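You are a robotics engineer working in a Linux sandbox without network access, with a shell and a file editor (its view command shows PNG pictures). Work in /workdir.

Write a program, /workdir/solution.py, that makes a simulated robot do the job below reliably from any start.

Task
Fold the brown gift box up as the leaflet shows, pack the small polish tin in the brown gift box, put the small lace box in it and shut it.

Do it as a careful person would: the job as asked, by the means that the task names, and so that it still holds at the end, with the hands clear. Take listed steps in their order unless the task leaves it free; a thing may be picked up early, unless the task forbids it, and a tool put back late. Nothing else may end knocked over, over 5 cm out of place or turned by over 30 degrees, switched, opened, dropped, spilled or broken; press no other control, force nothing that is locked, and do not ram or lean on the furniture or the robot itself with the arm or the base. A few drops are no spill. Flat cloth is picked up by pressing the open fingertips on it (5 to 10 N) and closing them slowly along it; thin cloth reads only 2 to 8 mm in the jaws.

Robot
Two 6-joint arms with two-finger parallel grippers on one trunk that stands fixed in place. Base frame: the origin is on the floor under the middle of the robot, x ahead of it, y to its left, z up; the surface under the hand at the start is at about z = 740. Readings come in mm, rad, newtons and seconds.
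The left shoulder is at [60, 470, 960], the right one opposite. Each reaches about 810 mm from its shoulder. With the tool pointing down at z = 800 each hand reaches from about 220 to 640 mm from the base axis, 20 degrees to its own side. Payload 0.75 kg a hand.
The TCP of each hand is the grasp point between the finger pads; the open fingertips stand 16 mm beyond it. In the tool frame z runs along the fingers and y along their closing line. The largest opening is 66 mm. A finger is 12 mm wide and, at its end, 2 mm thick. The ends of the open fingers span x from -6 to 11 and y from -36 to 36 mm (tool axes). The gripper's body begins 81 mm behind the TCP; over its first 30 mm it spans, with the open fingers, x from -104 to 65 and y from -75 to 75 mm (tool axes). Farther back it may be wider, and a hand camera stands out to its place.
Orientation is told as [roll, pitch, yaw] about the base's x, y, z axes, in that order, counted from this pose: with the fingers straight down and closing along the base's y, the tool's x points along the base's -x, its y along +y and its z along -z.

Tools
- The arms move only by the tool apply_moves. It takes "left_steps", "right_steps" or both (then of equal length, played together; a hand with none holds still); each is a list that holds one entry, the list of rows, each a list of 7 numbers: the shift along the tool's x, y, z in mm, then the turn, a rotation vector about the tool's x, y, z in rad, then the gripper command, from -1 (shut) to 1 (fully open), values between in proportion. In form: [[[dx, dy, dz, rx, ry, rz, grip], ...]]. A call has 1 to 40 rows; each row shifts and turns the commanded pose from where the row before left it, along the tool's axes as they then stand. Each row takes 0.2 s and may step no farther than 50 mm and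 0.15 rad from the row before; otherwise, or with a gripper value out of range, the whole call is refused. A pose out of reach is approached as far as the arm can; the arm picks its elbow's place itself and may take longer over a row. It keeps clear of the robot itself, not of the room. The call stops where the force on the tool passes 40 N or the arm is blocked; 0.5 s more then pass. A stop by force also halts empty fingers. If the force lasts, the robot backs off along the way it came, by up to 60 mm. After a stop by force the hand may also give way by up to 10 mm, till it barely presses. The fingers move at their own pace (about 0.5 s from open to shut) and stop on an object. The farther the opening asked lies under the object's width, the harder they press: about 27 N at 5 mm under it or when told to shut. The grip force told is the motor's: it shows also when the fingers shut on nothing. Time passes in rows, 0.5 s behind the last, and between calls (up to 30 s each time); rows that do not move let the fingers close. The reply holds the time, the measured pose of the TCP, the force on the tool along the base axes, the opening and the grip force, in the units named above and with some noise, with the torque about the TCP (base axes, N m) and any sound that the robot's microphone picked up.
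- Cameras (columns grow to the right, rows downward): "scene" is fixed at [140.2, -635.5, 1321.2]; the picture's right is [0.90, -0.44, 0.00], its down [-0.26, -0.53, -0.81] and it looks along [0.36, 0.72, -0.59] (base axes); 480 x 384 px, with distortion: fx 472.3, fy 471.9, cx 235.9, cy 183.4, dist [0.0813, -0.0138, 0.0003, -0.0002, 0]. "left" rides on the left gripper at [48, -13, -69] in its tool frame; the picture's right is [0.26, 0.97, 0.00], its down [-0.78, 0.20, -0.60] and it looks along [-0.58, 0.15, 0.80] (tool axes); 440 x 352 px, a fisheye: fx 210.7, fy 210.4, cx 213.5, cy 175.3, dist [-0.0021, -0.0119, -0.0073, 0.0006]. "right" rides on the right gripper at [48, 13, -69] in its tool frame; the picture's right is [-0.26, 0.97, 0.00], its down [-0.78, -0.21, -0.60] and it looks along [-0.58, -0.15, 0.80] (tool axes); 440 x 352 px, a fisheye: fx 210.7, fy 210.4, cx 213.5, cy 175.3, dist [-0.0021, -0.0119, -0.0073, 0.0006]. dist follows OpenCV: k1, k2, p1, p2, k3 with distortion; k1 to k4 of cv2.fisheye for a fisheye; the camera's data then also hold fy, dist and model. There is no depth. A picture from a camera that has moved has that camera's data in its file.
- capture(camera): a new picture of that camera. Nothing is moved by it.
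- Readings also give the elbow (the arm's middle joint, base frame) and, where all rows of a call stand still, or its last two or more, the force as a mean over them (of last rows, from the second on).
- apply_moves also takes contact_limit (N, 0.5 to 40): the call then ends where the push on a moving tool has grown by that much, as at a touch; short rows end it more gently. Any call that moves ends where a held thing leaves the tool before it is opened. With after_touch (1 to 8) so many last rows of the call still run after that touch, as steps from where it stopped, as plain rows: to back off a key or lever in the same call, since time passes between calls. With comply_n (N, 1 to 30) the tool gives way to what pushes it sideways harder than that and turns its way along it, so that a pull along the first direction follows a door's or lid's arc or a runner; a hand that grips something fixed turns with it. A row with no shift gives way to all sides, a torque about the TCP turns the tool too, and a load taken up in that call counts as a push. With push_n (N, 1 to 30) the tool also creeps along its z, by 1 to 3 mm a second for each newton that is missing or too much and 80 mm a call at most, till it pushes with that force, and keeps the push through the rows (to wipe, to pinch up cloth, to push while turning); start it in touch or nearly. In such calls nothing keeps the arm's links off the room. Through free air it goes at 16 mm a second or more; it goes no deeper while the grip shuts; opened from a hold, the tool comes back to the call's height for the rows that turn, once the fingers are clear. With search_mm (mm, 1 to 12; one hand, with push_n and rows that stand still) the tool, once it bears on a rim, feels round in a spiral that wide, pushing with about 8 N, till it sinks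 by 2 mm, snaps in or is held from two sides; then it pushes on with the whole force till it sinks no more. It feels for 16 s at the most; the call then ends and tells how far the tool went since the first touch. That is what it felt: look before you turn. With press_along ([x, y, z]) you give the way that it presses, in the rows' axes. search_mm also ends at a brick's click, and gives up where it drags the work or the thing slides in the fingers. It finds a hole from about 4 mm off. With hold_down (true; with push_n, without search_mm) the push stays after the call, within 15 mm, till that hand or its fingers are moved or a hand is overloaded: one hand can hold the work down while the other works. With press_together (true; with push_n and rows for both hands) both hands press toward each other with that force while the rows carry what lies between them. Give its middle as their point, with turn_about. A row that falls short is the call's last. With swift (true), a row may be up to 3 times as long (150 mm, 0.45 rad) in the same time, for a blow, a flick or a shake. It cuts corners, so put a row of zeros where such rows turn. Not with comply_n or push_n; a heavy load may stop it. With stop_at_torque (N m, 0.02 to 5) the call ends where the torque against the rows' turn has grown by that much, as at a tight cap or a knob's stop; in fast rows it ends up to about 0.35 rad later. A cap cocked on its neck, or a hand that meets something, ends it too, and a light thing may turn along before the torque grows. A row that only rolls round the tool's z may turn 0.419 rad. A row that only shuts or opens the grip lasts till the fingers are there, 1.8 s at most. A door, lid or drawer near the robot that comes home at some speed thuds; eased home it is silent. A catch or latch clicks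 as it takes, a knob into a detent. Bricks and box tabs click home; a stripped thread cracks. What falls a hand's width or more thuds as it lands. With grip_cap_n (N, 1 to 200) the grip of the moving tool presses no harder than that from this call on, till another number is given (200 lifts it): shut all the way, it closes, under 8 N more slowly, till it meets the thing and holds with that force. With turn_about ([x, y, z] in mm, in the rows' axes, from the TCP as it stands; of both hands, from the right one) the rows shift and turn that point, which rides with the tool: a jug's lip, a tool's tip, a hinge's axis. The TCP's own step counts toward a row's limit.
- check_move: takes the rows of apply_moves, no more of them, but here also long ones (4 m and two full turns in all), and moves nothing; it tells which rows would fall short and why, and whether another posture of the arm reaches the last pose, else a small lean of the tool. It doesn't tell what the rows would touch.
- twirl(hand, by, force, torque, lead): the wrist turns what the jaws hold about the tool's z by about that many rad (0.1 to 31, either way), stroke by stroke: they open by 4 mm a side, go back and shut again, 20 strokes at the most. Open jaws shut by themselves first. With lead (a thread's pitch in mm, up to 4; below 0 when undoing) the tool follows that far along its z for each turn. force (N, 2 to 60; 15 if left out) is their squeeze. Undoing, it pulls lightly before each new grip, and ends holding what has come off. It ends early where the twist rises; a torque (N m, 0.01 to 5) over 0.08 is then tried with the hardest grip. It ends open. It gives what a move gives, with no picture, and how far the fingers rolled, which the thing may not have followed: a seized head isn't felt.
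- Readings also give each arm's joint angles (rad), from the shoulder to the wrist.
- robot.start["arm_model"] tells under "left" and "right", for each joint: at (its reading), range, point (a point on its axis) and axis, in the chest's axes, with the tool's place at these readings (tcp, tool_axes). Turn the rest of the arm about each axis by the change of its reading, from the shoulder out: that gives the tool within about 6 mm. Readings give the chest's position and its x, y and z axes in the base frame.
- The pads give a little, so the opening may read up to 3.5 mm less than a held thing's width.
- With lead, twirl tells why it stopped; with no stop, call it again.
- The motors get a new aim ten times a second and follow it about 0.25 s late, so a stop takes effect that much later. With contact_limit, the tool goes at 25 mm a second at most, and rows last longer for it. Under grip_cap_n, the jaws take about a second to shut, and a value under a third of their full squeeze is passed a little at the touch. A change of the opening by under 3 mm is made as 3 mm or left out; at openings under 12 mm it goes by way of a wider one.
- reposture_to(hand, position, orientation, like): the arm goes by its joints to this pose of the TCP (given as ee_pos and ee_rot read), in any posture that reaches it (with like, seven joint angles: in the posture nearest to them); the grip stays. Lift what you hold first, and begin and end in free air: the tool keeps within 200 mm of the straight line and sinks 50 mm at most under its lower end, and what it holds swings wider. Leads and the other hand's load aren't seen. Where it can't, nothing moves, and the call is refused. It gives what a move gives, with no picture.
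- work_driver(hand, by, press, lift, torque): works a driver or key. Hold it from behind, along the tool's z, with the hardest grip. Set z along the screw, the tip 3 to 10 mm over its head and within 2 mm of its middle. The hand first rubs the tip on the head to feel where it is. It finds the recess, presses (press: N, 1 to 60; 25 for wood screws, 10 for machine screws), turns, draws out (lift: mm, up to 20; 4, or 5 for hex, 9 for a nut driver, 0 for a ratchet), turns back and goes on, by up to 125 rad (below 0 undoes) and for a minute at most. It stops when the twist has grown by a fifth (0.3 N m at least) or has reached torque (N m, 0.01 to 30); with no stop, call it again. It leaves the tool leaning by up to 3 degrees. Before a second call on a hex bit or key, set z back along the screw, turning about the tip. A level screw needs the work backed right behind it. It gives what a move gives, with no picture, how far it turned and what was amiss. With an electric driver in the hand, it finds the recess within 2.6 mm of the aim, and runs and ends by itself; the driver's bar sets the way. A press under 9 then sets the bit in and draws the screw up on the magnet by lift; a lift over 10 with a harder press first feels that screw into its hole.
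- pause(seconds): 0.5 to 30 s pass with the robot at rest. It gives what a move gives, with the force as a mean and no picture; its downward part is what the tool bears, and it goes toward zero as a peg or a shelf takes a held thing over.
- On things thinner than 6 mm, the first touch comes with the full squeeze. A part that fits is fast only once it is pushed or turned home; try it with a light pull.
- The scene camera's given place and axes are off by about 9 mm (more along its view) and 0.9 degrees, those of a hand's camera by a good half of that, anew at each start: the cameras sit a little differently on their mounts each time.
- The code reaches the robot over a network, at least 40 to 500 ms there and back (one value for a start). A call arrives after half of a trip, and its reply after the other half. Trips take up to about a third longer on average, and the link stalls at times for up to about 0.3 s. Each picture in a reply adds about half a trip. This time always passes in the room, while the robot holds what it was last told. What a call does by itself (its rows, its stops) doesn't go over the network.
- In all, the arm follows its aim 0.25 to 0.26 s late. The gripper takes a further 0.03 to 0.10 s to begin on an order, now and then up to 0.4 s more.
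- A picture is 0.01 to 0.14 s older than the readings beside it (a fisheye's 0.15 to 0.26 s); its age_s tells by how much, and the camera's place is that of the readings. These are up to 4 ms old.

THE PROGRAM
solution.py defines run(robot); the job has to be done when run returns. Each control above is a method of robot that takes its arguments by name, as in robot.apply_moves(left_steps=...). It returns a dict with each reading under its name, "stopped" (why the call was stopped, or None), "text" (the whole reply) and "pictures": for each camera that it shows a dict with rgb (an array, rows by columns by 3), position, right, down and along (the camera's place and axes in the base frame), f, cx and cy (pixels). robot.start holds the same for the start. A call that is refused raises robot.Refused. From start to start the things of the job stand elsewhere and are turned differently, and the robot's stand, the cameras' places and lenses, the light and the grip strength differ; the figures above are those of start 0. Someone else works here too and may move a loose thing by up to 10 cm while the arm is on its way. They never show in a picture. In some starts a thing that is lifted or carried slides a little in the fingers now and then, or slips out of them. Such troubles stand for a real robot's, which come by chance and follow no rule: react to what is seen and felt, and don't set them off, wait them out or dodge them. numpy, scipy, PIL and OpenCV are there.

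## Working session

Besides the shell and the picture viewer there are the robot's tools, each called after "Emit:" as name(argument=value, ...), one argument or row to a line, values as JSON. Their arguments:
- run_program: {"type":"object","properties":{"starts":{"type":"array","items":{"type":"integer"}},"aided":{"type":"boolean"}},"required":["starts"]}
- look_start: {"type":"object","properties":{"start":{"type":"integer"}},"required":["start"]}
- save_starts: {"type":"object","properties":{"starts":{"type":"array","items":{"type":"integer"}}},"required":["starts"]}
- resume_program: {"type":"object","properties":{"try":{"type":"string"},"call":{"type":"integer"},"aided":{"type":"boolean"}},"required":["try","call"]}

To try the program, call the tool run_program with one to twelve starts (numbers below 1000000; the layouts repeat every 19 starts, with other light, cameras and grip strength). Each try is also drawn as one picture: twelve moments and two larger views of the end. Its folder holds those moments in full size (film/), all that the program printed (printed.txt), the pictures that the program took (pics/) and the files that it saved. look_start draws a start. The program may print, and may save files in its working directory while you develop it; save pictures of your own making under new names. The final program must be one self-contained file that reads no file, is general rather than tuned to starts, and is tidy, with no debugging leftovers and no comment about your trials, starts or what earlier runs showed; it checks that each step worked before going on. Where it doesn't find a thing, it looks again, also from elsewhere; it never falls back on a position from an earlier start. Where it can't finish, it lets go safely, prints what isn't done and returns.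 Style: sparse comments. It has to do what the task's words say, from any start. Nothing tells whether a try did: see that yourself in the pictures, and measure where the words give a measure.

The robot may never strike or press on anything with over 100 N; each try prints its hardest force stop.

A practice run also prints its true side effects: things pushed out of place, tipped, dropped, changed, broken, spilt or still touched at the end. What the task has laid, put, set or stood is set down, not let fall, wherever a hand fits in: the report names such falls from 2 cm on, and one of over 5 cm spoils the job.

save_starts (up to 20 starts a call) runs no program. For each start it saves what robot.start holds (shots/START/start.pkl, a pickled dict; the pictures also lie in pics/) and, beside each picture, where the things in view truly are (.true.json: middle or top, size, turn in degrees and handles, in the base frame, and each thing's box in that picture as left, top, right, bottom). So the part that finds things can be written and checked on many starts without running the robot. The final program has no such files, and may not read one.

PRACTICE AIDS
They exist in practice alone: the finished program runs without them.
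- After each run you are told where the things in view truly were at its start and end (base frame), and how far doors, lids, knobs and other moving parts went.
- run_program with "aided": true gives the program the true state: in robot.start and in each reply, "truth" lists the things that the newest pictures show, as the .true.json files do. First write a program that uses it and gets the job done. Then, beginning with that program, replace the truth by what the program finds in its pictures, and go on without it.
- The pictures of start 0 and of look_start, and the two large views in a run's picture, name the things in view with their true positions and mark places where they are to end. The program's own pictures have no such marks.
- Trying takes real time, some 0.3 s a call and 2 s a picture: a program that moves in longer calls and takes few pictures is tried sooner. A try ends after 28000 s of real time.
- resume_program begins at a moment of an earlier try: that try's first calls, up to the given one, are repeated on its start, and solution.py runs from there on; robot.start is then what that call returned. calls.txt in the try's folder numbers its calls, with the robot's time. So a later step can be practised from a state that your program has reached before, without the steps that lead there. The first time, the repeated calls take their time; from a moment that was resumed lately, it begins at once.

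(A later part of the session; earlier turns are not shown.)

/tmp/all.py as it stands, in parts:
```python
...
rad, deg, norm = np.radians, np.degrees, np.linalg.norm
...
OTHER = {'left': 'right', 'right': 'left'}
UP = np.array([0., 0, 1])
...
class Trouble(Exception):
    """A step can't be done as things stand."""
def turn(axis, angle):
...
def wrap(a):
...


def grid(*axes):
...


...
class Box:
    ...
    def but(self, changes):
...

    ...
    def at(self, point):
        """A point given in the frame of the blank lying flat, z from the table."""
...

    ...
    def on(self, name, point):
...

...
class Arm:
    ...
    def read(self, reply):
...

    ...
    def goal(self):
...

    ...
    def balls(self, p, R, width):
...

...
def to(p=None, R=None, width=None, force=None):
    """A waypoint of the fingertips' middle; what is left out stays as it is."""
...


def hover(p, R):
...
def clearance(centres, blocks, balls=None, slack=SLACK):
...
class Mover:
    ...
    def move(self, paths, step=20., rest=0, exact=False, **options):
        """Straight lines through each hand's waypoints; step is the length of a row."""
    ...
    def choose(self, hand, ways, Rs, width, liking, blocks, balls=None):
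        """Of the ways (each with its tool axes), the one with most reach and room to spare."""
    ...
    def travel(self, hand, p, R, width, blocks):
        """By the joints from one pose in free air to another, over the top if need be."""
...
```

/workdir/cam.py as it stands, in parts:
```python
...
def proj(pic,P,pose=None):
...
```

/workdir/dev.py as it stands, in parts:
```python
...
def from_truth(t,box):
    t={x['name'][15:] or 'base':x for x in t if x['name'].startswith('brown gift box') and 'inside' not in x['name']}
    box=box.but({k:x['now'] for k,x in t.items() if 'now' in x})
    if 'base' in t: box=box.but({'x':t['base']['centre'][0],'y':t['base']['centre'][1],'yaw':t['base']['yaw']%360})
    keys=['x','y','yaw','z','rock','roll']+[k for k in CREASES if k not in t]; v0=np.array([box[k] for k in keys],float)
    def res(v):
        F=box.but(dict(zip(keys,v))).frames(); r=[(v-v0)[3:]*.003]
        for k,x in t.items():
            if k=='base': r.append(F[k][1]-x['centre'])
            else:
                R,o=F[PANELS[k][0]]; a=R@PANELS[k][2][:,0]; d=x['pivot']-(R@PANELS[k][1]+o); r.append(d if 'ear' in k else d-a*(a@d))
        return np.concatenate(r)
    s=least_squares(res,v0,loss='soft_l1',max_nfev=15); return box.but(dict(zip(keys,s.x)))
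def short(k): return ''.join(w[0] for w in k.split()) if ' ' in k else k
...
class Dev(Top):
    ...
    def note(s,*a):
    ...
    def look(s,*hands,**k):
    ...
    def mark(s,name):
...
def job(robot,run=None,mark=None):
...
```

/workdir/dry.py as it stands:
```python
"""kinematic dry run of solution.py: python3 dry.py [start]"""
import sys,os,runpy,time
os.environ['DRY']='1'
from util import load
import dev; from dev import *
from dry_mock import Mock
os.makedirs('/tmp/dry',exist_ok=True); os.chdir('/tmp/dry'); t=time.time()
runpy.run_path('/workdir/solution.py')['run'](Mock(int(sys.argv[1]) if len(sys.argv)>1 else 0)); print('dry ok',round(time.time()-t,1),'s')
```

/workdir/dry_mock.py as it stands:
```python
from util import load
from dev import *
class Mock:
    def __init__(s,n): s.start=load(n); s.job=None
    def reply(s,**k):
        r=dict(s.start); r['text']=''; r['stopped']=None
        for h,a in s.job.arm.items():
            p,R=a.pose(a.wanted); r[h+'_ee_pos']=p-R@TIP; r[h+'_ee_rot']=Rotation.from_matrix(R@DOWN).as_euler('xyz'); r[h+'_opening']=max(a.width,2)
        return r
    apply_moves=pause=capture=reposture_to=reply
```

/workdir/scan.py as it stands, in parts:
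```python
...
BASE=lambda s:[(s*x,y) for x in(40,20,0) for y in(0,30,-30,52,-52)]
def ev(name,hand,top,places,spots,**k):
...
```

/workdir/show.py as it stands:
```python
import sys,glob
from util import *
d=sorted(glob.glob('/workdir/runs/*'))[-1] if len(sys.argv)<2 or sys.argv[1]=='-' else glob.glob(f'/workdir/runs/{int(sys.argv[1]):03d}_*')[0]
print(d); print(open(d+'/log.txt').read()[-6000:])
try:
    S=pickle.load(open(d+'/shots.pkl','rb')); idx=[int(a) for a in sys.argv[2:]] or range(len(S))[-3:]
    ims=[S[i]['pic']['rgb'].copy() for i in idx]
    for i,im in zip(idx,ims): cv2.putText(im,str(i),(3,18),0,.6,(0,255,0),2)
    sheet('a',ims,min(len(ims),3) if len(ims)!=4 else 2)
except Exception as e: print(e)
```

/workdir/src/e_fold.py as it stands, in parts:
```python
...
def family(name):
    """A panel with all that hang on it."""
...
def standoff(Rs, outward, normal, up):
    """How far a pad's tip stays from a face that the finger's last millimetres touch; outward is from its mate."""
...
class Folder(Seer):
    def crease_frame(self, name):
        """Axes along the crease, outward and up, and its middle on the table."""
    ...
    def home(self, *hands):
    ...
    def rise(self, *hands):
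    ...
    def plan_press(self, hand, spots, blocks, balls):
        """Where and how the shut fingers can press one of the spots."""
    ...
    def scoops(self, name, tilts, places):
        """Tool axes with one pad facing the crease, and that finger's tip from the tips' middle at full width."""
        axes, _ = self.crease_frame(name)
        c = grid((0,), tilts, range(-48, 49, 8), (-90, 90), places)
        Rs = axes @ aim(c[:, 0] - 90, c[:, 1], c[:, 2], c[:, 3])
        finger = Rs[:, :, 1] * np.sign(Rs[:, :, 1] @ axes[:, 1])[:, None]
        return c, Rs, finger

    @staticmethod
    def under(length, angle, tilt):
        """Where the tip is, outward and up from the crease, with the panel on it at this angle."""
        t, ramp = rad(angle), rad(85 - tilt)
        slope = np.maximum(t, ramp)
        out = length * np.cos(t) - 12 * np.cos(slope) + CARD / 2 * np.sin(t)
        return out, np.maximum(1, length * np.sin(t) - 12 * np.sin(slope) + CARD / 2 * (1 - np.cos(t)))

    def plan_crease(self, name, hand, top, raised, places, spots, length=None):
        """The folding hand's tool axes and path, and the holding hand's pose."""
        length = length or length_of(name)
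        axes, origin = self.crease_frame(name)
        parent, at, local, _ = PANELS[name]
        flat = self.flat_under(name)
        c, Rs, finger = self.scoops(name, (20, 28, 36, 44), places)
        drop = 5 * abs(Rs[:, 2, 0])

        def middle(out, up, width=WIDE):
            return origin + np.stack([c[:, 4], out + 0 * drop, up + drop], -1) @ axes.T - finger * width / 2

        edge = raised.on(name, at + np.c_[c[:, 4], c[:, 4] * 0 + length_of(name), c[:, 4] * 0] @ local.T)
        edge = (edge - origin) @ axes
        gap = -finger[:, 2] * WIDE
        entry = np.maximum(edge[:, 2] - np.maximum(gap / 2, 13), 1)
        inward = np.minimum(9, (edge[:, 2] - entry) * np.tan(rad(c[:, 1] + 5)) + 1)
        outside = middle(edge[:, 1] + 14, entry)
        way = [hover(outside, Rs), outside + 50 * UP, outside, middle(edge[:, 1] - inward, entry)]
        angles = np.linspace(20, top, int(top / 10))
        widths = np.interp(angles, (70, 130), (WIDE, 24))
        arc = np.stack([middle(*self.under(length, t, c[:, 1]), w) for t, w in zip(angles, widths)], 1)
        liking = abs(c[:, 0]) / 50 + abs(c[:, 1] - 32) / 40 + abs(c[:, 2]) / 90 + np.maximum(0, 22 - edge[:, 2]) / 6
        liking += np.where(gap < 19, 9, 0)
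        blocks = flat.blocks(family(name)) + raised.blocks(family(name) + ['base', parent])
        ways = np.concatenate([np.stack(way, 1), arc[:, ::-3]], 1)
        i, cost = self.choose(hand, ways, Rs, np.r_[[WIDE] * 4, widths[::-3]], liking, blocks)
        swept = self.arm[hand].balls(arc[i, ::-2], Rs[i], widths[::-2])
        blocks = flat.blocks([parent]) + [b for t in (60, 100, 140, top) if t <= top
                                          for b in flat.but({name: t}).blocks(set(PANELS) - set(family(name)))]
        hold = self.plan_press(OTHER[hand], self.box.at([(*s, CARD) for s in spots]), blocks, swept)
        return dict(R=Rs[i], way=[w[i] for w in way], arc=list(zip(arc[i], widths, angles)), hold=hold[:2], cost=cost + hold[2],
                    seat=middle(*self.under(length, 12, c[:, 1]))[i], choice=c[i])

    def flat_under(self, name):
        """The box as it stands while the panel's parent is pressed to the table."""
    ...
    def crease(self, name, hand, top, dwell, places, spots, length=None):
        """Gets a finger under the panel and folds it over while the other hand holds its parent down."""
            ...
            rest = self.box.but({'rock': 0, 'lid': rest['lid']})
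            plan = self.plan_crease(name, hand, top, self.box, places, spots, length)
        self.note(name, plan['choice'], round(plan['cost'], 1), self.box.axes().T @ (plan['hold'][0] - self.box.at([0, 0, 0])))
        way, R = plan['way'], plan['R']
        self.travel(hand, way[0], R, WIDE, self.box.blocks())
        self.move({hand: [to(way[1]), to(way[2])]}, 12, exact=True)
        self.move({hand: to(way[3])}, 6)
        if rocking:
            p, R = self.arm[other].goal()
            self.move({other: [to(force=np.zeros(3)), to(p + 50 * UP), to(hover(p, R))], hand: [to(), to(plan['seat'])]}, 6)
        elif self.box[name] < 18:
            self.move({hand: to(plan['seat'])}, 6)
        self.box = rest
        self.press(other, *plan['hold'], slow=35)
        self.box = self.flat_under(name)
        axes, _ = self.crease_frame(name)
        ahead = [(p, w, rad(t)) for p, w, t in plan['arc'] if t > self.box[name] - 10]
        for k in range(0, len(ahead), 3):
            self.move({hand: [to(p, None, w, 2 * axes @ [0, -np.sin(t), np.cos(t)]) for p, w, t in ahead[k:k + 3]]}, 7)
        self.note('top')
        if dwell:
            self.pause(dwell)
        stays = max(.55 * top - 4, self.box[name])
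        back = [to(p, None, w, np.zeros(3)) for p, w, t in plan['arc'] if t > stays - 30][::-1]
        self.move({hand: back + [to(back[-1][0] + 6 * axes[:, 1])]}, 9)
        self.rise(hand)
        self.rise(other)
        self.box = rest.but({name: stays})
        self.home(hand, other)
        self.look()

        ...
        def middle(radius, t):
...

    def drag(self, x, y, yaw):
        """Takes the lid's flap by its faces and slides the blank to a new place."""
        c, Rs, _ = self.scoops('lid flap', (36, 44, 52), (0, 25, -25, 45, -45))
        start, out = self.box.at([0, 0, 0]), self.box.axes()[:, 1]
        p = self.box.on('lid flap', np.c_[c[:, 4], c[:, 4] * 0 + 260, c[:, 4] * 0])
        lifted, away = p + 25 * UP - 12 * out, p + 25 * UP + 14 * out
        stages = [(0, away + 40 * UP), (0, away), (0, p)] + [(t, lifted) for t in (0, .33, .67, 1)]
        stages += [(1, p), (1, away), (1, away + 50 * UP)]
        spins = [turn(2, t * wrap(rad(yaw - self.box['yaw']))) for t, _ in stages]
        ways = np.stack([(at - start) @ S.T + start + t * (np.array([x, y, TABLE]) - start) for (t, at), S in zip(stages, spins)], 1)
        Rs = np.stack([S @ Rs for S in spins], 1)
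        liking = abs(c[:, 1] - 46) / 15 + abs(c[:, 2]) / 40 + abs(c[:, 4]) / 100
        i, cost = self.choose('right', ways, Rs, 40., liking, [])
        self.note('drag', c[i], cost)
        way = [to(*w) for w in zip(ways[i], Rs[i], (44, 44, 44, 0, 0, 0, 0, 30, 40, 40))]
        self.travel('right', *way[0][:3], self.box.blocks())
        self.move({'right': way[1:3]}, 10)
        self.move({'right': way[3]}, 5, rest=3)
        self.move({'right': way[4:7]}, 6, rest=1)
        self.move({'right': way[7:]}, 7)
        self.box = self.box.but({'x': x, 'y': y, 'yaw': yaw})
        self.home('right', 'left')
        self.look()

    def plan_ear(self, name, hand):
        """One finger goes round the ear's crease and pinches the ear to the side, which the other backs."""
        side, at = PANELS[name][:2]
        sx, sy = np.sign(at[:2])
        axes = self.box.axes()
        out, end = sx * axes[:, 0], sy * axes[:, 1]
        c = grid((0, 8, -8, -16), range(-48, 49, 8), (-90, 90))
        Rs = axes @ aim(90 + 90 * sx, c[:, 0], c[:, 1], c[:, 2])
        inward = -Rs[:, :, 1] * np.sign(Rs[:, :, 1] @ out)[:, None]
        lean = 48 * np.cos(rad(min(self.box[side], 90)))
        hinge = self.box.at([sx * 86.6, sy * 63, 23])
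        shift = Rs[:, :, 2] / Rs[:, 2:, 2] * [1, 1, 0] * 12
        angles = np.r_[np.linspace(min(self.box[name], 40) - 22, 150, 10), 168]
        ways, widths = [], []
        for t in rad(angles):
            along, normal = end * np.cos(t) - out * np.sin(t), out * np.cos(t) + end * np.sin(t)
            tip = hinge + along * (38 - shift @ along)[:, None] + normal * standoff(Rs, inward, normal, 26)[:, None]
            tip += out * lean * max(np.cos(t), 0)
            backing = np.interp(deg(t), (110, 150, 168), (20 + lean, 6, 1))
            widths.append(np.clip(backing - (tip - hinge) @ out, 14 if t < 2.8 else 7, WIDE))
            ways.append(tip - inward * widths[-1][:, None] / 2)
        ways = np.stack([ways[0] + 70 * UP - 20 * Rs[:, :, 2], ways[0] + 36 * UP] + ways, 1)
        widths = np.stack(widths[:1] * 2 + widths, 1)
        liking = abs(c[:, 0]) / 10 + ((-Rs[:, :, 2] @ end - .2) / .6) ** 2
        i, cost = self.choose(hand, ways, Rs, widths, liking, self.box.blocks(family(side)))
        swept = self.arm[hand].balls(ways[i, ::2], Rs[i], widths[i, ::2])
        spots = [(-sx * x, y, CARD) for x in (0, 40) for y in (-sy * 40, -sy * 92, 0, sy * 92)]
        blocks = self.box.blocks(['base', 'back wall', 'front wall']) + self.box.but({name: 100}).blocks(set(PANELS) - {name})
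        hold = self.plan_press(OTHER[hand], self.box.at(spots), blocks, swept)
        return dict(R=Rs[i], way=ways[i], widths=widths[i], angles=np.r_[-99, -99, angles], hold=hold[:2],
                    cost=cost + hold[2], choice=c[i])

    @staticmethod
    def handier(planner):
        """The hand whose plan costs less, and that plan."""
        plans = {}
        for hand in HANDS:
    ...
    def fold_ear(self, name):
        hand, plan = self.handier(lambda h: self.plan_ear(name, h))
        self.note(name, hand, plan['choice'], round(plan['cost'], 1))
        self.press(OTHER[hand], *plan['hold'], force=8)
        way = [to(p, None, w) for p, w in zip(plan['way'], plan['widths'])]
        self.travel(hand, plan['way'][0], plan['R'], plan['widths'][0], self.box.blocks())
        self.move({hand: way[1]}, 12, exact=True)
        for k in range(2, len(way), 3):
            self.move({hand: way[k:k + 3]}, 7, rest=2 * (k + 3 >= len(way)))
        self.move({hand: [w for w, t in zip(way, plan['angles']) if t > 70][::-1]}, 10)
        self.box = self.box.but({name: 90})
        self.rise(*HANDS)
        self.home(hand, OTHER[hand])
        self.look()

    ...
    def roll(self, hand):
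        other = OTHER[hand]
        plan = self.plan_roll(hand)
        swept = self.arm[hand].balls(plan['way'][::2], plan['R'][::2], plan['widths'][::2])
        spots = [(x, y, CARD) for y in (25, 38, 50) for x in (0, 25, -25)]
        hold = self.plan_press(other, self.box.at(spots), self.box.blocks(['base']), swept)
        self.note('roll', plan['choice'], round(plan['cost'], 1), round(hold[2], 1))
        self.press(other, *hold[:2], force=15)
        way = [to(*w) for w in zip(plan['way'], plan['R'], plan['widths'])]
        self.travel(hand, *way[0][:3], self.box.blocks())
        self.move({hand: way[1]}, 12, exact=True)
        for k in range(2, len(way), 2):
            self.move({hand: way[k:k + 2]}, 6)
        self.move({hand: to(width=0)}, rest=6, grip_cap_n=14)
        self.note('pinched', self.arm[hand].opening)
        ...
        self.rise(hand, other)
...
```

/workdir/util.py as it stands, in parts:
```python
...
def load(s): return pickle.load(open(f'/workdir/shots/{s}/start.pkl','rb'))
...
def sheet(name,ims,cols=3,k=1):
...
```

```bash
cd /workdir && python3 show.py - | cut -c1-200
```

```text
/workdir/runs/026_start0
22 drag [  0.  44.  24.  90. -45.] 1.4156320939386569 | x=394.0 y=30.7 yaw=175.4 lid=18 ls=2
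31 look#1 x=424.1 y=-17.0 yaw=136.0 lid=21 lf=6
== drag call 31
35 look#2 x=424.3 y=-17.1 yaw=135.7 rock=10 bw=-2 lid=12 lf=6
35 left side [  0.  28. -16. -90.   0.] 1.5 [-20.  -52.    4.9] Le[ 2.6 -0.7 -0.9] | x=424.3 y=-17.1 yaw=135.7 rock=10 bw=-2 lid=12 lf=6
49 top Le[ 4.2 -0.9 -1.6] Re[ 3.   3.7 -2.8] | x=416.0 y=-10.6 yaw=136.7 lid=15 lf=6
57 look#4 x=415.8 y=-10.6 yaw=136.7 lid=15 lf=6 ls=-358
== far call 57
61 look#5 x=415.5 y=-10.9 yaw=136.7 rock=10 bw=-2 lid=12 lf=6
61 right side [  0.  28.  16. -90.  30.] 1.4 [20.  30.   5.6] Le[ 1.3 -0.3  2.4] | x=415.5 y=-10.9 yaw=136.7 rock=10 bw=-2 lid=12 lf=6
75 top Le[-0.3  0.2  4.3] Re[-2.   1.5 -1.6] | x=417.0 y=-13.8 yaw=136.2 lid=15 lf=6 rs=141 rfe=-10 rbe=-10
83 look#7 x=417.1 y=-14.1 yaw=136.1 lid=15 lf=6 rs=85 rfe=-10 rbe=-10
== near call 83
83 left front ear right [ -8. -32.  90.] 7.6 Le[-1.6  0.7  2.9] | x=417.1 y=-14.1 yaw=136.1 lid=15 lf=6 rs=85 rfe=-10 rbe=-10
85   Le[ 0.8 -3.  -1.1] Re[-1.6  0.8  1.3] | x=417.0 y=-14.1 yaw=136.1 lid=15 lf=6 rs=85 rfe=-10 rbe=-10
86   Le[ 1.5 -3.5 -1.6] Re[-1.5  1.   1.4] | x=417.0 y=-14.1 yaw=136.1 lid=15 lf=6 rs=85 rfe=-10 rbe=-10
90   Le[ 1.5 -3.5 -1.5] Re[-2.1 -0.3  1.5] | x=416.9 y=-14.0 yaw=136.1 lid=15 lf=6 rs=85 rfe=-10 rbe=-10
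91   Le[ 1.5 -3.5 -1.5] | x=416.9 y=-14.0 yaw=136.2 lid=15 lf=6 rs=85 rfe=-10 rbe=-10
92   Le[ 1.5 -3.5 -1.6] | x=416.9 y=-14.0 yaw=136.2 lid=15 lf=6 rs=85 rfe=-10 rbe=-10
93   Le[ 1.5 -3.5 -1.6] | x=416.9 y=-14.0 yaw=136.2 lid=15 lf=6 rs=85 rfe=-10 rbe=-10
94   Le[ 1.5 -3.5 -1.6] | x=416.9 y=-14.0 yaw=136.2 lid=15 lf=6 rs=85 rfe=-10 rbe=-10
95   Le[ 1.6 -3.5 -1.6] | x=416.9 y=-14.0 yaw=136.2 lid=15 lf=6 rs=85 rfe=-10 rbe=-10
96   Re[-0.2  2.2 -0.7] | x=416.9 y=-13.9 yaw=136.3 lid=15 lf=6 rs=85 rfe=-10 rbe=-10
100 look#9 x=417.1 y=-14.1 yaw=136.2 lid=15 lf=6 rs=85 rfe=-10 rbe=-10 lfe=90
== left front call 100
100 right front ear left [  0.  -8. -90.] 0.3 Re[ 1.   0.9 -1.6] | x=417.1 y=-14.1 yaw=136.2 lid=15 lf=6 rs=85 rfe=-10 rbe=-10 lfe=90
102   Le[1.2 0.7 2. ] | x=417.1 y=-14.1 yaw=136.2 lid=15 lf=6 rs=85 rfe=-10 rbe=-10 lfe=90
103   Le[1.2 0.7 2.2] Re[ 0.1  2.7 -1. ] | x=416.8 y=-14.3 yaw=136.1 lid=15 lf=6 rs=85 rfe=-10 rbe=-10 lfe=90
107   Re[ 0.1  2.9 -1. ] | x=416.7 y=-14.3 yaw=136.1 lid=15 lf=6 rs=85 rfe=-10 rbe=-10 lfe=90
108   Le[ 1.3 -1.8 -0.5] Re[ 0.1  3.  -1. ] | x=416.8 y=-14.2 yaw=136.1 lid=15 lf=6 rs=88 rbe=-10 lfe=90
109   Le[  4.2 -14.1  -2.1] dq[-18  -1   8 -28   4  17][001100] Re[-1.   4.3 -0.9] | x=419.2 y=-19.0 yaw=134.0 z=-2 rock=2 fw=-7 wt=2 iw=3 bw=2 lid=15 lf=5 rs=122 rfe=13 rbe=-10 lfe=90 lbe=2
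110   Le[ -1.7 -48.1   0.7] dq[-73  -1  -5 -57  11  33][001100] Re[-2.1  6.9 -0.9] | x=421.3 y=-25.9 yaw=131.0 z=-2 rock=2 fw=-8 wt=2 iw=4 bw=2 lid=16 lf=5 rs=126 rfe=13 rbe=-10 lfe=90 lbe=2
111   Le[ -5.  -50.6   4.3] dq[-83 -12   4 -44   0  24][010010] Re[-1.2  8.8 -0.9] dq[ 2 -6 14 -8 20 -2][000101] | x=408.5 y=-24.8 yaw=137.2 z=-3 rock=3 fw=-10 wt=3 iw=4 bw=3 lid=16 lf=5 rs=114 rfe=25
112   Le[-0.3  0.7  4.9] Re[-5.2  8.5 -0.8] dq[ 8 -6 15 -2 21 -4][000101] | x=414.6 y=-39.5 yaw=133.3 z=-3 rock=4 fw=-13 wt=5 iw=4 bw=4 lid=17 lf=6 rs=113 rfe=32 rbe=-10 lfe=90 lbe=4
113   Le[-1.2 -4.3 -0.1] | x=411.7 y=-24.1 yaw=129.1 z=57 rock=2 roll=-27 fw=-3 lid=17 lf=6 rs=87 rfe=25 rbe=-10 ls=2 lfe=90
117 look#11 x=300.9 y=41.3 yaw=137.5 z=85 rock=20 roll=-15 fw=-3 bw=2 lid=25 lf=6 rs=56 rfe=132 rbe=-6
== right front call 117
Traceback (most recent call last):
  File "/workdir/dev.py", line 78, in run
    try: f(robot)
         ~^^^^^^^
  File "solution.py", line 11, in run
    for e in ('left front','right front','left back','right back'): j.fold_ear(e+' ear'); j.mark(e)
                                                                    ~~~~~~~~~~^^^^^^^^^^
  File "/tmp/all.py", line 674, in fold_ear
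    hand, plan = self.handier(lambda h: self.plan_ear(name, h))
                 ~~~~~~~~~~~~^^^^^^^^^^^^^^^^^^^^^^^^^^^^^^^^^^
  File "/tmp/all.py", line 670, in handier
    raise Trouble('neither hand gets there')
dev.Trouble: neither hand gets there
```

```bash
cd /workdir
python3 - <<'E'
s=open('src/e_fold.py').read()
# crease
s=s.replace("""        out = length * np.cos(t) - 12 * np.cos(slope) + CARD / 2 * np.sin(t)
        return out, np.maximum(1, length * np.sin(t) - 12 * np.sin(slope) + CARD / 2 * (1 - np.cos(t)))
""","""        depth = np.interp(angle, (40, 100), (20, 11))
        out = length * np.cos(t) - depth * np.cos(slope) + CARD / 2 * np.sin(t)
        return out, np.maximum(2, length * np.sin(t) - depth * np.sin(slope) + CARD / 2 * (1 - np.cos(t)))
""")
s=s.replace("self.scoops(name, (20, 28, 36, 44), places)","self.scoops(name, (30, 36, 42, 48), places)")
s=s.replace("""        entry = np.maximum(edge[:, 2] - np.maximum(gap / 2, 13), 1)
        inward = np.minimum(9, (edge[:, 2] - entry) * np.tan(rad(c[:, 1] + 5)) + 1)
""","""        entry = np.maximum(edge[:, 2] - np.minimum(gap * .6, 20), 2)
        inward = (edge[:, 2] - entry - 3) * np.tan(rad(c[:, 1] + 5))
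""")
s=s.replace("""        angles = np.linspace(20, top, int(top / 10))
""","""        angles = np.linspace(25, top, int(top / 10))
""")
s=s.replace("liking = abs(c[:, 0]) / 50 + abs(c[:, 1] - 32) / 40 + abs(c[:, 2]) / 90","liking = ((c[:, 1] - 44) / 9) ** 2 + abs(c[:, 2]) / 60")
s=s.replace("""hold=hold[:2], cost=cost + hold[2],
                    seat=middle(*self.under(length, 12, c[:, 1]))[i], choice=c[i])""","""hold=hold[:2], cost=cost + hold[2],
                    choice=c[i])""")
s=s.replace("""            p, R = self.arm[other].goal()
            self.move({other: [to(force=np.zeros(3)), to(p + 50 * UP), to(hover(p, R))], hand: [to(), to(plan['seat'])]}, 6)
        elif self.box[name] < 18:
            self.move({hand: to(plan['seat'])}, 6)
""","""            self.rise(other)
""")
# ear
a=s.index("        c = grid((0, 8, -8, -16)"); b=s.index("    @staticmethod\n    def handier")
s=s[:a]+'''        c = grid((0, 8, -8, -16), range(-48, 49, 8), (-90, 90))
        lean = 48 * np.cos(rad(min(self.box[side], 90)))
        hinge = self.box.at([sx * 86.6, sy * 63, 0])
        angles = np.r_[np.linspace(min(self.box[name], 40) - 22, 150, 12), 168]
        ways, Rs, widths = [], [], []
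        for angle, t in zip(angles, rad(angles)):
            late = np.interp(angle, (35, 95), (0, 1))
            tool = axes @ aim(90 + 90 * sx, 25 + (c[:, 0] - 25) * late, c[:, 1], c[:, 2])
            inward = -tool[:, :, 1] * np.sign(tool[:, :, 1] @ out)[:, None]
            along, normal = end * np.cos(t) - out * np.sin(t), out * np.cos(t) + end * np.sin(t)
            radius = 45 - 7 * late - late * 12 * (tool[:, :, 2] @ along) / tool[:, 2, 2]
            tip = along * radius[:, None] + normal * standoff(tool, inward, normal, 38 - 12 * late)[:, None]
            backing = np.interp(angle, (110, 150, 168), (20 + lean, 6, 1))
            width = np.clip(backing - tip @ out, 7, WIDE) * np.interp(angle, (45, 80), (0, 1))
            tip[:, 2] = np.maximum(7 + 16 * late, 7 + width * inward[:, 2] + 5 * abs(tool[:, 2, 0]))
            ways.append(hinge + tip - inward * width[:, None] / 2)
            Rs.append(tool)
            widths.append(width)
        ways = np.stack([ways[0] + 90 * UP + 10 * out, ways[0] + 45 * UP + 10 * out] + ways, 1)
        Rs, widths = np.stack(Rs[:1] * 2 + Rs, 1), np.stack(widths[:1] * 2 + widths, 1)
        liking = abs(c[:, 0]) / 10 + ((-Rs[:, -1, :, 2] @ end - .2) / .6) ** 2
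        i, cost = self.choose(hand, ways, Rs, widths, liking, self.box.blocks(family(side)))
        swept = self.arm[hand].balls(ways[i, ::2], Rs[i, ::2], widths[i, ::2])
        spots = [(sx * x, -sy * y, CARD) for y in (45, 20, 92) for x in (30, 0, -35)]
        blocks = self.box.blocks(['base', 'back wall', 'front wall']) + self.box.but({name: 100}).blocks(set(PANELS) - {name})
        hold = self.plan_press(OTHER[hand], self.box.at(spots), blocks, swept)
        return dict(R=Rs[i], way=ways[i], widths=widths[i], angles=np.r_[-99, -99, angles], hold=hold[:2],
                    cost=cost + hold[2], choice=c[i])

'''+s[b:]
s=s.replace("""        way = [to(p, None, w) for p, w in zip(plan['way'], plan['widths'])]
        self.travel(hand, plan['way'][0], plan['R'], plan['widths'][0], self.box.blocks())
""","""        way = [to(*w) for w in zip(plan['way'], plan['R'], plan['widths'])]
        self.travel(hand, *way[0][:3], self.box.blocks())
""")
open('src/e_fold.py','w').write(s)
s=open('scan.py').read()
s=s[:s.index('for yaw')]+'''def ear(n):
    try: h,p=j.handier(lambda h:j.plan_ear(n+' ear',h)); return f"{h[0]}{p['cost']:3.1f}"
    except Trouble: return ' -- '
for yaw in (105,120,135,150):
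  for x in (370,400,430):
    print(yaw,x,end=': ')
    for y in (-70,-20,30):
        j.box=Box(x,y,yaw).but({'lid':16})
        print(ev('left side','right',150,(0,-30,30,50),BASE(-1)),ev('right side','left',150,(0,-30,30,-50),BASE(1)),end=' ')
        j.box=j.box.but({'left side':85,'right side':85}); print(ear('left front'),ear('right back'),end=' | ')
    print()
'''
open('scan.py','w').write(s)
E
time python3 scan.py
```

```text
105 370:  1.1(42,+00)  1.6(42,-08) r0.9 l2.1 |  0.9(42,+00)  1.3(48,+00) r0.8 l2.1 |  1.1(42,+00)  1.4(42,+00) r1.4 l2.8 | 
105 400:  1.2(42,+00)  1.5(42,-08) r1.5 l1.2 |  1.0(42,+00)  1.3(48,+00) r1.4 l1.7 |  1.1(42,+00)  1.2(42,+00) r1.8 l2.2 | 
105 430:  1.3(42,+00)  1.3(42,+00) r3.8 l1.0 |  1.2(42,+00)  1.2(42,+00) r2.5 l1.6 |  1.2(42,-08)  1.1(42,+00) r2.4 l2.3 | 
120 370:  1.2(42,+00)  2.0(48,+24) r1.5 l3.8 |  1.1(42,+00)  1.8(42,-16) r1.5 l3.9 |  1.2(42,-08)  1.7(42,+24) r2.0 l4.2 | 
120 400:  1.3(42,+00)  1.7(42,+24) r2.5 l2.2 |  1.2(42,+00)  1.8(42,+24) r2.0 l2.4 |  1.3(42,-08)  1.7(42,+24) r2.5 l3.4 | 
120 430:  1.5(42,-08)  1.8(42,+24) r5.6 l1.6 |  1.3(42,-08)  1.7(42,-16) r4.6 l2.5 |  1.4(42,-16)  1.7(42,-16) r5.0 l3.9 | 
135 370:  1.4(42,-08)  3.0(48,-24) r2.1 l6.1 |  1.4(42,-16)  2.3(42,+08) r2.2  --  |  1.5(42,-16)  2.1(48,+00) r3.5  --  | 
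135 400:  1.7(42,-16)  1.7(48,+08) r6.5 l3.2 |  1.7(42,-24)  1.7(48,+16) r4.5 l4.0 |  1.8(42,-24)  1.5(48,+08) r7.4 l4.7 | 
135 430:  2.0(42,-16)  1.4(42,+16)  --  l2.9 |  2.1(42,-24)  1.5(42,+16)  --  l2.6 |  2.2(42,-32)  1.6(42,+16)  --  l4.6 | 
150 370:  1.9(42,-24)   --         r3.7  --  |  2.1(42,-32)  6.1(36,-40) r4.3  --  |  2.5(42,-40)  5.2(36,-32)  --   --  | 
150 400:  2.4(42,-32)  3.6(30,+00) r6.5 l6.1 |  2.4(42,-32)  2.0(42,+00) r6.1 l6.8 |  2.9(36,-32)  2.0(48,-08)  --  l6.9 | 
150 430:  3.5(42,-32)  1.3(42,+00)  --  r3.4 |  3.9(42,-32)  1.5(42,+08)  --  r3.9 |  3.8(42,-40)  1.5(48,+08)  --  l7.0 | 
real	1m6.169s
user	2m2.400s
sys	0m7.513s
```

```bash
cd /workdir && cat > t.py <<'E'
from util import *; from cam import *
ims=[]
for s,c in((0,'right'),(0,'left'),(3,'right'),(3,'scene')):
    pic=load(s)['pictures'][c]; im=np.clip(pic['rgb']*1.6,0,255).astype(np.uint8)
    for x,z,col in((185,840,(255,0,0)),(150,840,(0,255,0)),(150,780,(0,200,255)),(258,740,(255,255,0))):
        P=np.array([(x,y,z) for y in range(-600,601,20)])
        for u in proj(pic,P): cv2.circle(im,(int(u[0]),int(u[1])),1,col,-1)
    ims.append(im)
sheet('a',ims,2,1.4)
E
python3 t.py
```

```text
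(no output)
```

View /workdir/v/a.png

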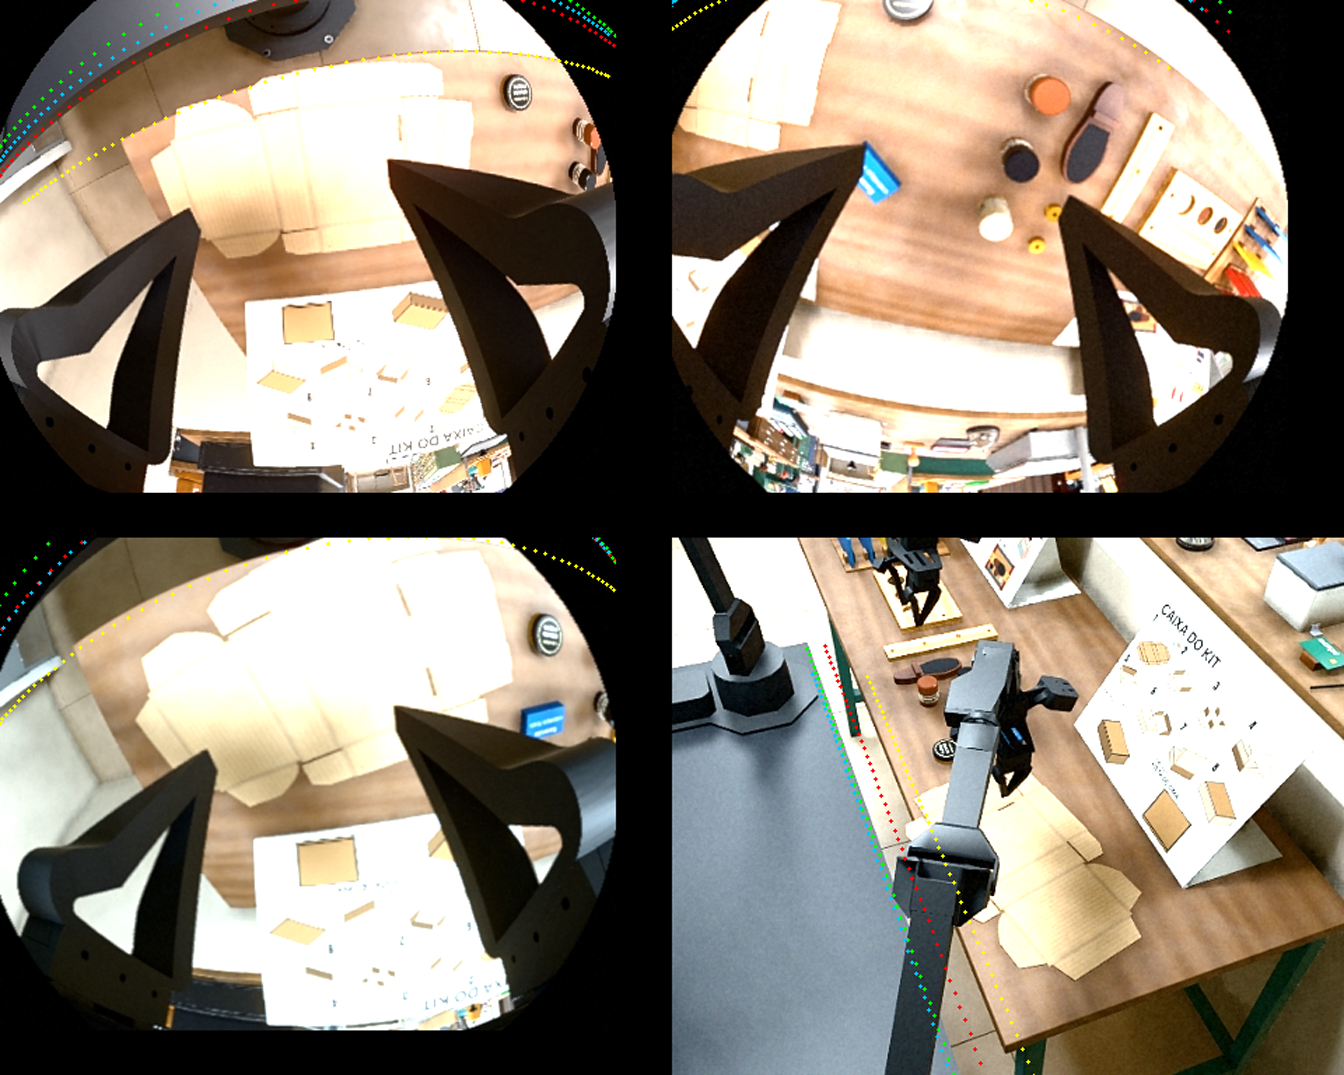

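```bash
cd /workdir
python3 - <<'E'
s=open('scan.py').read()
s=s[:s.index('for yaw')]+'''def cr(name,top,places,spots,**k):
    try: h,p=j.handier(lambda h:j.plan_crease(name,h,top,j.box if 'lid' in name else j.flat_under('lid flap'),places,spots,**k)); return f"{h[0]}{min(p['cost'],9.9):3.1f}"
    except Trouble: return ' -- '
LID=[(x,y) for x in(0,30,-30) for y in(150,180,130)]
print('yaw x: per y: LF RF LB RB ears, front, Lwing Rwing flap')
for yaw in map(int,sys.argv[1:]):
  for x in (370,400,430,460):
    print(yaw,x,end=': ')
    for y in (-30,30,90):
        j.box=Box(x,y,yaw).but({'lid':18,'left side':85,'right side':85})
        print(*[ear(e) for e in('left front','right front','left back','right back')],end=' ')
        j.box=j.box.but({k:90 for k in CREASES if 'ear' in k})
        print(cr('front wall',92,(0,-20,20),[(x,y) for y in(0,30) for x in(0,30,-30)],length=101),end=' ')
        j.box=j.box.but({'front wall':90,'wall top':90,'inner wall':90})
        print(cr('left lid wing',165,(0,15,-15),LID),cr('right lid wing',165,(0,15,-15),LID),cr('lid flap',170,(0,30,-30),LID),end=' | ')
    print(flush=True)
'''
open('scan.py','w').write(s)
E
export OMP_NUM_THREADS=1 OPENBLAS_NUM_THREADS=1; (python3 scan.py 135 150 165 > /tmp/s1 & python3 scan.py 180 195 210 > /tmp/s2; wait); cat /tmp/s1; tail -n +2 /tmp/s2
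```

```text
yaw x: per y: LF RF LB RB ears, front, Lwing Rwing flap
135 370: r2.1 l0.5 r0.5 l8.8 l1.2 r1.3  --   --  | r3.5 l0.5 r0.5  --  l1.1 r1.0  --   --  |  --  l1.2 r0.5  --  l1.1 r0.9  --   --  | 
135 400: r4.9 l0.5 r0.6 l3.7 l1.4 r1.1  --  r2.5 | r7.4 l0.6 r0.6 l4.7 l1.3 r0.8  --  r2.1 |  --  l0.7 r0.6 l4.8 l1.5 r0.7  --  r2.0 | 
135 430:  --  l0.5 r0.7 l2.3 l1.7 r1.1  --  r1.6 |  --  l0.6 r0.5 l4.6 l1.5 r0.8  --  r1.2 |  --  l0.8 r0.8 l5.1 l1.8 r0.7  --  r1.2 | 
135 460:  --  l0.6 r1.0 l2.1 l1.9 r1.2 l4.6 r1.5 |  --  l0.6 r0.6 r1.9 l1.8 r0.9 l4.2 r1.3 |  --  l0.9 r1.0 l5.7 l2.2 r0.7 l3.6 r1.2 | 
150 370: r3.8 l1.0 r0.5  --  l1.0 r1.6  --  r1.9 |  --  l1.4 r0.5  --  l1.0 r0.9  --  r1.1 |  --  l1.6 r0.7  --  l1.2 r0.8  --  r1.0 | 
150 400: r5.8 l1.0 r0.5 l6.8 l1.1 r1.6  --  r1.7 |  --  l0.7 r0.5 l6.9 l1.1 r0.9  --  r1.1 |  --  l1.7 r0.8 l8.0 l1.4 r0.8  --  r0.9 | 
150 430:  --  l1.0 r0.6 r3.7 l1.2 r1.7  --  r1.6 |  --  l0.8 r0.6 l7.0 l1.1 r1.1  --  r1.1 |  --  l1.0 r1.1 l6.9 l1.8 r0.9  --  r1.0 | 
150 460:  --  l0.9 r0.9 r1.6 l1.2 r1.9 l5.6 r1.7 |  --  l0.8 r2.2 r1.9 l1.4 r1.4 l4.5 r1.3 |  --  l0.9 r2.4 r4.5 l2.0 r1.3 l3.4 r1.0 | 
165 370:  --   --  r0.5  --  l0.9 r2.4  --  r2.1 |  --   --  r0.6  --  l0.9 r1.6  --  r1.1 |  --   --  r1.1  --  l1.1 r1.4  --  r0.8 | 
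165 400:  --  l0.8 r1.0  --  l0.9 r4.1  --  r3.6 |  --  l1.2 r1.0  --  l1.0 r2.0  --  r1.2 |  --  l1.4 r2.6  --  l1.3 r2.3  --  r0.8 | 
165 430:  --  l0.7 r2.7 r3.1 l0.9 r5.8  --  r4.3 |  --  l1.1  --  r4.6 l1.0 r3.0  --  r1.3 |  --  l1.3  --   --  l1.5 r2.9 l5.5 r0.9 | 
165 460:  --  l0.7  --  r1.0 l1.0 r7.4 l4.6 r5.2 |  --  l1.1  --  r1.1 l1.1 r3.8 l2.6 r1.5 |  --  l1.5  --  r1.5 l1.8 r4.2 l3.0 r1.0 | 
180 370: l2.2  --  r4.0  --  l1.0 r7.8  --  r5.4 | l1.1  --   --   --  l1.0 r4.2  --  r1.5 | l0.9  --   --   --  l1.2 r4.9  --  r0.7 | 
180 400:  --   --   --   --  l1.0  --   --   --  | l3.4  --   --   --  l1.1 r7.3 r7.4 r1.8 | l2.0  --   --   --  l1.4  --  r7.9 r1.0 | 
180 430:  --  l1.1  --  r1.2 l1.1  --   --   --  |  --  l1.2  --  r1.1 l1.1  --  l2.2 r2.9 |  --  l1.5  --  r1.5 l1.8  --  l2.0 r1.2 | 
180 460:  --  l0.8  --  r1.1 l1.1  --   --   --  |  --  l1.0  --  r0.8 l1.3  --  l2.7 r3.9 |  --  l1.4  --  r0.9 l2.3  --  l1.5 r1.4 | 
195 370: l0.5  --   --   --  l1.3  --   --   --  | l0.5  --   --   --  l1.2  --  r3.7 r2.6 | l0.7  --  l5.1  --  l1.4  --  r2.0 r1.0 | 
195 400: l0.7  --   --  r1.2 l1.2  --   --   --  | l0.6  --   --  r0.8 l1.2  --  r3.4 r2.9 | l1.1  --  l7.1 r0.8 l1.4  --  r1.3 r1.1 | 
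195 430: l1.2 l4.6  --  r1.1 l1.2  --   --   --  | l0.8 l3.1  --  r0.8 l1.2  --  r5.7 r4.5 | l1.7 l3.1  --  r0.8 l1.5  --  r2.1 r1.4 | 
195 460: l3.5 l1.1  --  r1.1 l1.2  --   --   --  | l2.2 l1.0  --  r0.8 l1.3  --   --   --  | l2.8 l1.6  --  r1.5 l1.7  --  l3.1 r2.0 | 
210 370: l0.5  --   --  r1.4 l1.6  --  r5.6 r5.2 | l0.5  --  l3.8 r1.0 l1.5  --  r2.7 r2.2 | l0.7  --  l3.4 r0.8 l1.7  --  r1.8 r1.0 | 
210 400: l0.5 r6.9  --  r1.4 l1.6  --   --   --  | l0.5 r6.3 l5.6 r1.0 l1.5  --  r3.3 r2.8 | l0.8 r5.6 l5.0 r0.8 l2.0  --  r1.8 r1.2 | 
210 430: l0.5 r6.8  --  r1.4 l1.7  --   --   --  | l0.6 l3.7  --  r1.0 l2.1  --  r5.0 r4.5 | l1.4 r4.0 l6.6 r1.5 l2.1  --  r2.7 r2.3 | 
210 460: l0.6 l1.9  --  r1.0 l1.8  --   --   --  | l0.8 l1.8  --  r1.0 l1.7  --  r6.5 r6.3 | l2.6 l3.0  --  r1.2 l2.5  --  r3.4 r3.9 | 
```

```bash
cd /workdir
python3 - <<'E'
s=open('src/e_fold.py').read()
a=s.index("    def drag("); b=s.index("    def plan_ear")
s=s[:a]+'''    def handles(self):
        """Where the blank can be gripped: panel, tool axes, liking, the way in and the lift."""
        found = []
        if self.box['lid flap'] < 40:
            c, Rs, _ = self.scoops('lid flap', (36, 44, 52), (0, 25, -25, 45, -45))
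            out = self.box.axes()[:, 1]
            p = self.box.on('lid flap', np.c_[c[:, 4], c[:, 4] * 0 + 260, c[:, 4] * 0])
            liking = 1 + abs(c[:, 1] - 46) / 15 + abs(c[:, 2]) / 40 + abs(c[:, 4]) / 100
            found.append(('lid', Rs, liking, [p + 70 * UP + 14 * out, p + 25 * UP + 14 * out, p], 25 * UP - 12 * out))
        for name in ('left side', 'right side', 'front wall'):
            if self.box[name] > 65 and (name != 'front wall' or self.box['inner wall'] > 80):
                axes, origin = self.crease_frame(name)
                c, Rs, _ = self.scoops(name, (0, 10, -10), (0, 22, -22))
                off = -3.3 if name == 'front wall' else 28 / np.tan(rad(self.box[name]))
                p = origin + np.c_[c[:, 4], c[:, 4] * 0 + off, c[:, 4] * 0 + 28] @ axes.T
                liking = abs(c[:, 1]) / 10 + abs(c[:, 2]) / 40 + abs(c[:, 4]) / 60
                found.append((name, Rs, liking, [p + 70 * UP, p + 32 * UP, p], 3 * UP))
        return found

    def plan_shift(self, hand, goal):
        start, plans = self.box.at([0, 0, 0]), []
        for name, Rs, liking, way, lift in self.handles():
            stages = [(0, p) for p in way] + [(t, way[-1] + lift) for t in (0, .33, .67, 1)] + [(1, p) for p in way[::-1]]
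            spins = [turn(2, t * wrap(rad(goal['yaw'] - self.box['yaw']))) for t, _ in stages]
            ways = np.stack([(p - start) @ S.T + start + t * (goal.at([0, 0, 0]) - start) for (t, p), S in zip(stages, spins)], 1)
            Rs = np.stack([S @ Rs for S in spins], 1)
            own = self.box.blocks(family(name) + ['base'] if name == 'lid' else [name, 'wall top', 'inner wall'])
            liking = liking + np.where(clearance(self.arm[hand].balls(way[-1], Rs[:, 0], 36.), own) > 0, 0, 99)
            try:
                i, cost = self.choose(hand, ways, Rs, 36., liking, [])
            except Trouble:
                continue
            plans.append(dict(way=[to(*w) for w in zip(ways[i], Rs[i], (40, 40, 40, 0, 0, 0, 0, 0, 36, 36))], cost=cost, choice=name))
        if not plans:
            raise Trouble('nowhere to grip the box')
        return min(plans, key=lambda plan: plan['cost'])

    def shift(self, x, y, yaw):
        """Takes a raised panel by its faces and slides the blank to a new place."""
        goal = self.box.but({'x': x, 'y': y, 'yaw': yaw})
        hand, plan = self.handier(lambda h: self.plan_shift(h, goal))
        self.note('shift', hand, plan['choice'], round(plan['cost'], 1))
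        way = plan['way']
        self.travel(hand, *way[0][:3], self.box.blocks())
        self.move({hand: way[1:3]}, 10)
        self.move({hand: [to(width=0), way[3]]}, 5, rest=3)
        self.move({hand: way[4:8] + [to(width=36)]}, 6, rest=1)
        self.move({hand: way[8:]}, 8)
        self.box = goal
        self.home(hand, OTHER[hand])
        self.look()

'''+s[b:]
open('src/e_fold.py','w').write(s)
E
cat > solution.py <<'E'
import sys; sys.path.insert(0,'/workdir')
from dev import *
BASE=lambda s:[(s*x,y) for x in(40,20,0) for y in(0,30,-30,52,-52)]
@guarded
def run(robot):
    j=job(robot,26,'drag')
    j.crease('left side','right',146,8,(0,-30,30,50),BASE(-1)); j.mark('far')
    j.crease('right side','left',146,8,(0,-30,30,-50),BASE(1)); j.mark('near')
    assert j.box['left side']%360>70 and j.box['right side']>70
    j.verbose=True
    for e in ('right front','left back'): j.fold_ear(e+' ear'); j.mark(e); assert j.box[e+' ear']>60
    j.verbose=False
    j.shift(425,15,197); j.mark('B')
    for e in ('left front','right back'): j.fold_ear(e+' ear'); j.mark(e); assert j.box[e+' ear']>60
    j.crease('front wall','left',92,2,(0,-20,20),[(x,y) for y in(-20,0,20,40) for x in(0,30,-30)],length=101); j.mark('front')
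    j.verbose=True
    j.roll('left'); j.mark('roll')
E
sed -i 's/return box.but(dict(zip(keys,s.x)))/x=s.x.copy(); x[3:]=(x[3:]+150)%360-150; return box.but(dict(zip(keys,x)))/' dev.py
python3 dry.py | grep -v '^[0-9]* *| *$' | grep -v -e '^==' -e top
```

```text
34 left side [  0.  42. -16.  90.  30.] 1.5 [-20.   -0.    4.9] | 
55 right side [ 0. 42. 16. 90. 30.] 1.5 [20.  30.   4.9] | 
73 right front ear left [  0. -16. -90.] 0.6 | 
87 left back ear right [ 0. -8. 90.] 1.0 | 
101 shift left right side 0.1 | 
108 left front ear left [ 0. 24. 90.] 0.7 | 
122 right back ear right [  0.   0. -90.] 1.3 | 
139 front wall [  0.  42.  -8. -90.   0.] 1.2 [-0.  20.   4.1] | 
155 roll [ 24.  -8. -90.] 0.1 1.5 | 
169 pinched 2 | 
dry ok 5.7 s
```

Emit:
resume_program(
  try="026_start0",
  call=31,
  aided=true,
)

```text
start 0: the program ran to its end; ended at 467 s after 151 calls; force stops 0; side effects: none; picture: runs/027_start0/film.png
truly, at the start (base frame, mm): brown gift box middle [395.0, 29.0, 741.0], turned 175.0 degrees; small polish tin middle [316.0, 283.0, 749.0], turned -86.0 degrees; brown gift box inside top [395.0, 28.0, 743.0], turned 175.0 degrees; small lace box middle [538.0, 285.0, 749.0], turned -131.0 degrees; shoe cream jar middle [378.0, 455.0, 766.0], turned -85.0 degrees; shoe cream jar middle [463.0, 455.0, 766.0], turned -100.0 degrees; brown gift box right back ear middle [277.0, -50.0, 741.0], turned to 0.0 degrees (shut 90.0, open 0.0); brown gift box right side middle [285.0, 40.0, 741.0], turned to 0.0 degrees (shut 90.0, open 0.0); shoe cream jar middle [548.0, 455.0, 766.0], turned -70.0 degrees; brown gift box back wall middle [387.0, -61.0, 741.0], turned to -0.0 degrees (shut 90.0, open 0.0); brown gift box right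 lid wing middle [279.0, -140.0, 741.0], turned to 0.0 degrees (shut 90.0, open 0.0); foot rest middle [403.0, 540.0, 753.0], turned 0.0 degrees; brown gift box lid middle [379.0, -146.0, 741.0], turned to -0.0 degrees (shut 90.0, open 0.0); brown gift box right front ear middle [293.0, 132.0, 741.0], turned to -0.0 degrees (shut 90.0, open 0.0); brown gift box inner wall middle [408.0, 174.0, 741.0], turned to -0.0 degrees (shut 90.0, open 0.0); thumb nut middle [528.0, 540.0, 747.0], turned 0.0 degrees
truly, at the end (base frame, mm): brown gift box middle [412.0, 16.0, 742.0], turned -166.0 degrees; small polish tin middle [316.0, 283.0, 749.0], turned -86.0 degrees; brown gift box inside top [413.0, 14.0, 743.0], turned -166.0 degrees; small lace box middle [538.0, 285.0, 749.0], turned -131.0 degrees; brown gift box right front ear middle [335.0, 60.0, 772.0], turned to 92.8 degrees (shut 90.0, open 0.0); brown gift box right lid wing middle [359.0, -181.0, 757.0], turned to 0.1 degrees (shut 90.0, open 0.0); brown gift box right back ear middle [365.0, -72.0, 771.0], turned to 69.4 degrees (shut 90.0, open 0.0); brown gift box inner wall middle [376.0, 156.0, 742.0], turned to 0.1 degrees (shut 90.0, open 0.0); brown gift box wall top middle [383.0, 130.0, 742.0], turned to 0.2 degrees (shut 90.0, open 0.0); brown gift box front wall middle [390.0, 104.0, 742.0], turned to 0.3 degrees (shut 90.0, open 0.0); brown gift box right side middle [323.0, -7.0, 765.0], turned to 76.1 degrees (shut 90.0, open 0.0); brown gift box left front ear middle [458.0, 93.0, 771.0], turned to 88.9 degrees (shut 90.0, open 0.0); brown gift box lid middle [455.0, -153.0, 756.0], turned to 13.6 degrees (shut 90.0, open 0.0); brown gift box lid flap middle [475.0, -229.0, 777.0], turned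 to 5.5 degrees (shut 90.0, open 0.0); brown gift box back wall middle [435.0, -72.0, 742.0], turned to -0.0 degrees (shut 90.0, open 0.0); brown gift box left side middle [501.0, 38.0, 765.0], turned to 77.2 degrees (shut 90.0, open 0.0)
truly, parts that move: brown gift box right back ear turns from 90 (shut) to 0 (open) degrees: 0 at the start, -2.5 to 169.1 on the way, 69.4 at the end; brown gift box right side turns from 90 (shut) to 0 (open) degrees: 0 at the start, 0 to 135.7 on the way, 76.1 at the end; brown gift box back wall turns from 90 (shut) to 0 (open) degrees: -0 at the start, -3 to 3.5 on the way, -0 at the end; brown gift box right lid wing turns from 90 (shut) to 0 (open) degrees: 0 at the start, 0 to 0.1 on the way, 0.1 at the end; brown gift box lid turns from 90 (shut) to 0 (open) degrees: -0 at the start, -0 to 26.7 on the way, 13.6 at the end; brown gift box right front ear turns from 90 (shut) to 0 (open) degrees: -0 at the start, -2.6 to 170.1 on the way, 92.8 at the end; brown gift box inner wall turns from 90 (shut) to 0 (open) degrees: -0 at the start, -0 to 0.1 on the way, 0.1 at the end; brown gift box lid flap turns from 90 (shut) to 0 (open) degrees: 1 at the start, 1 to 18.8 on the way, 5.5 at the end
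```

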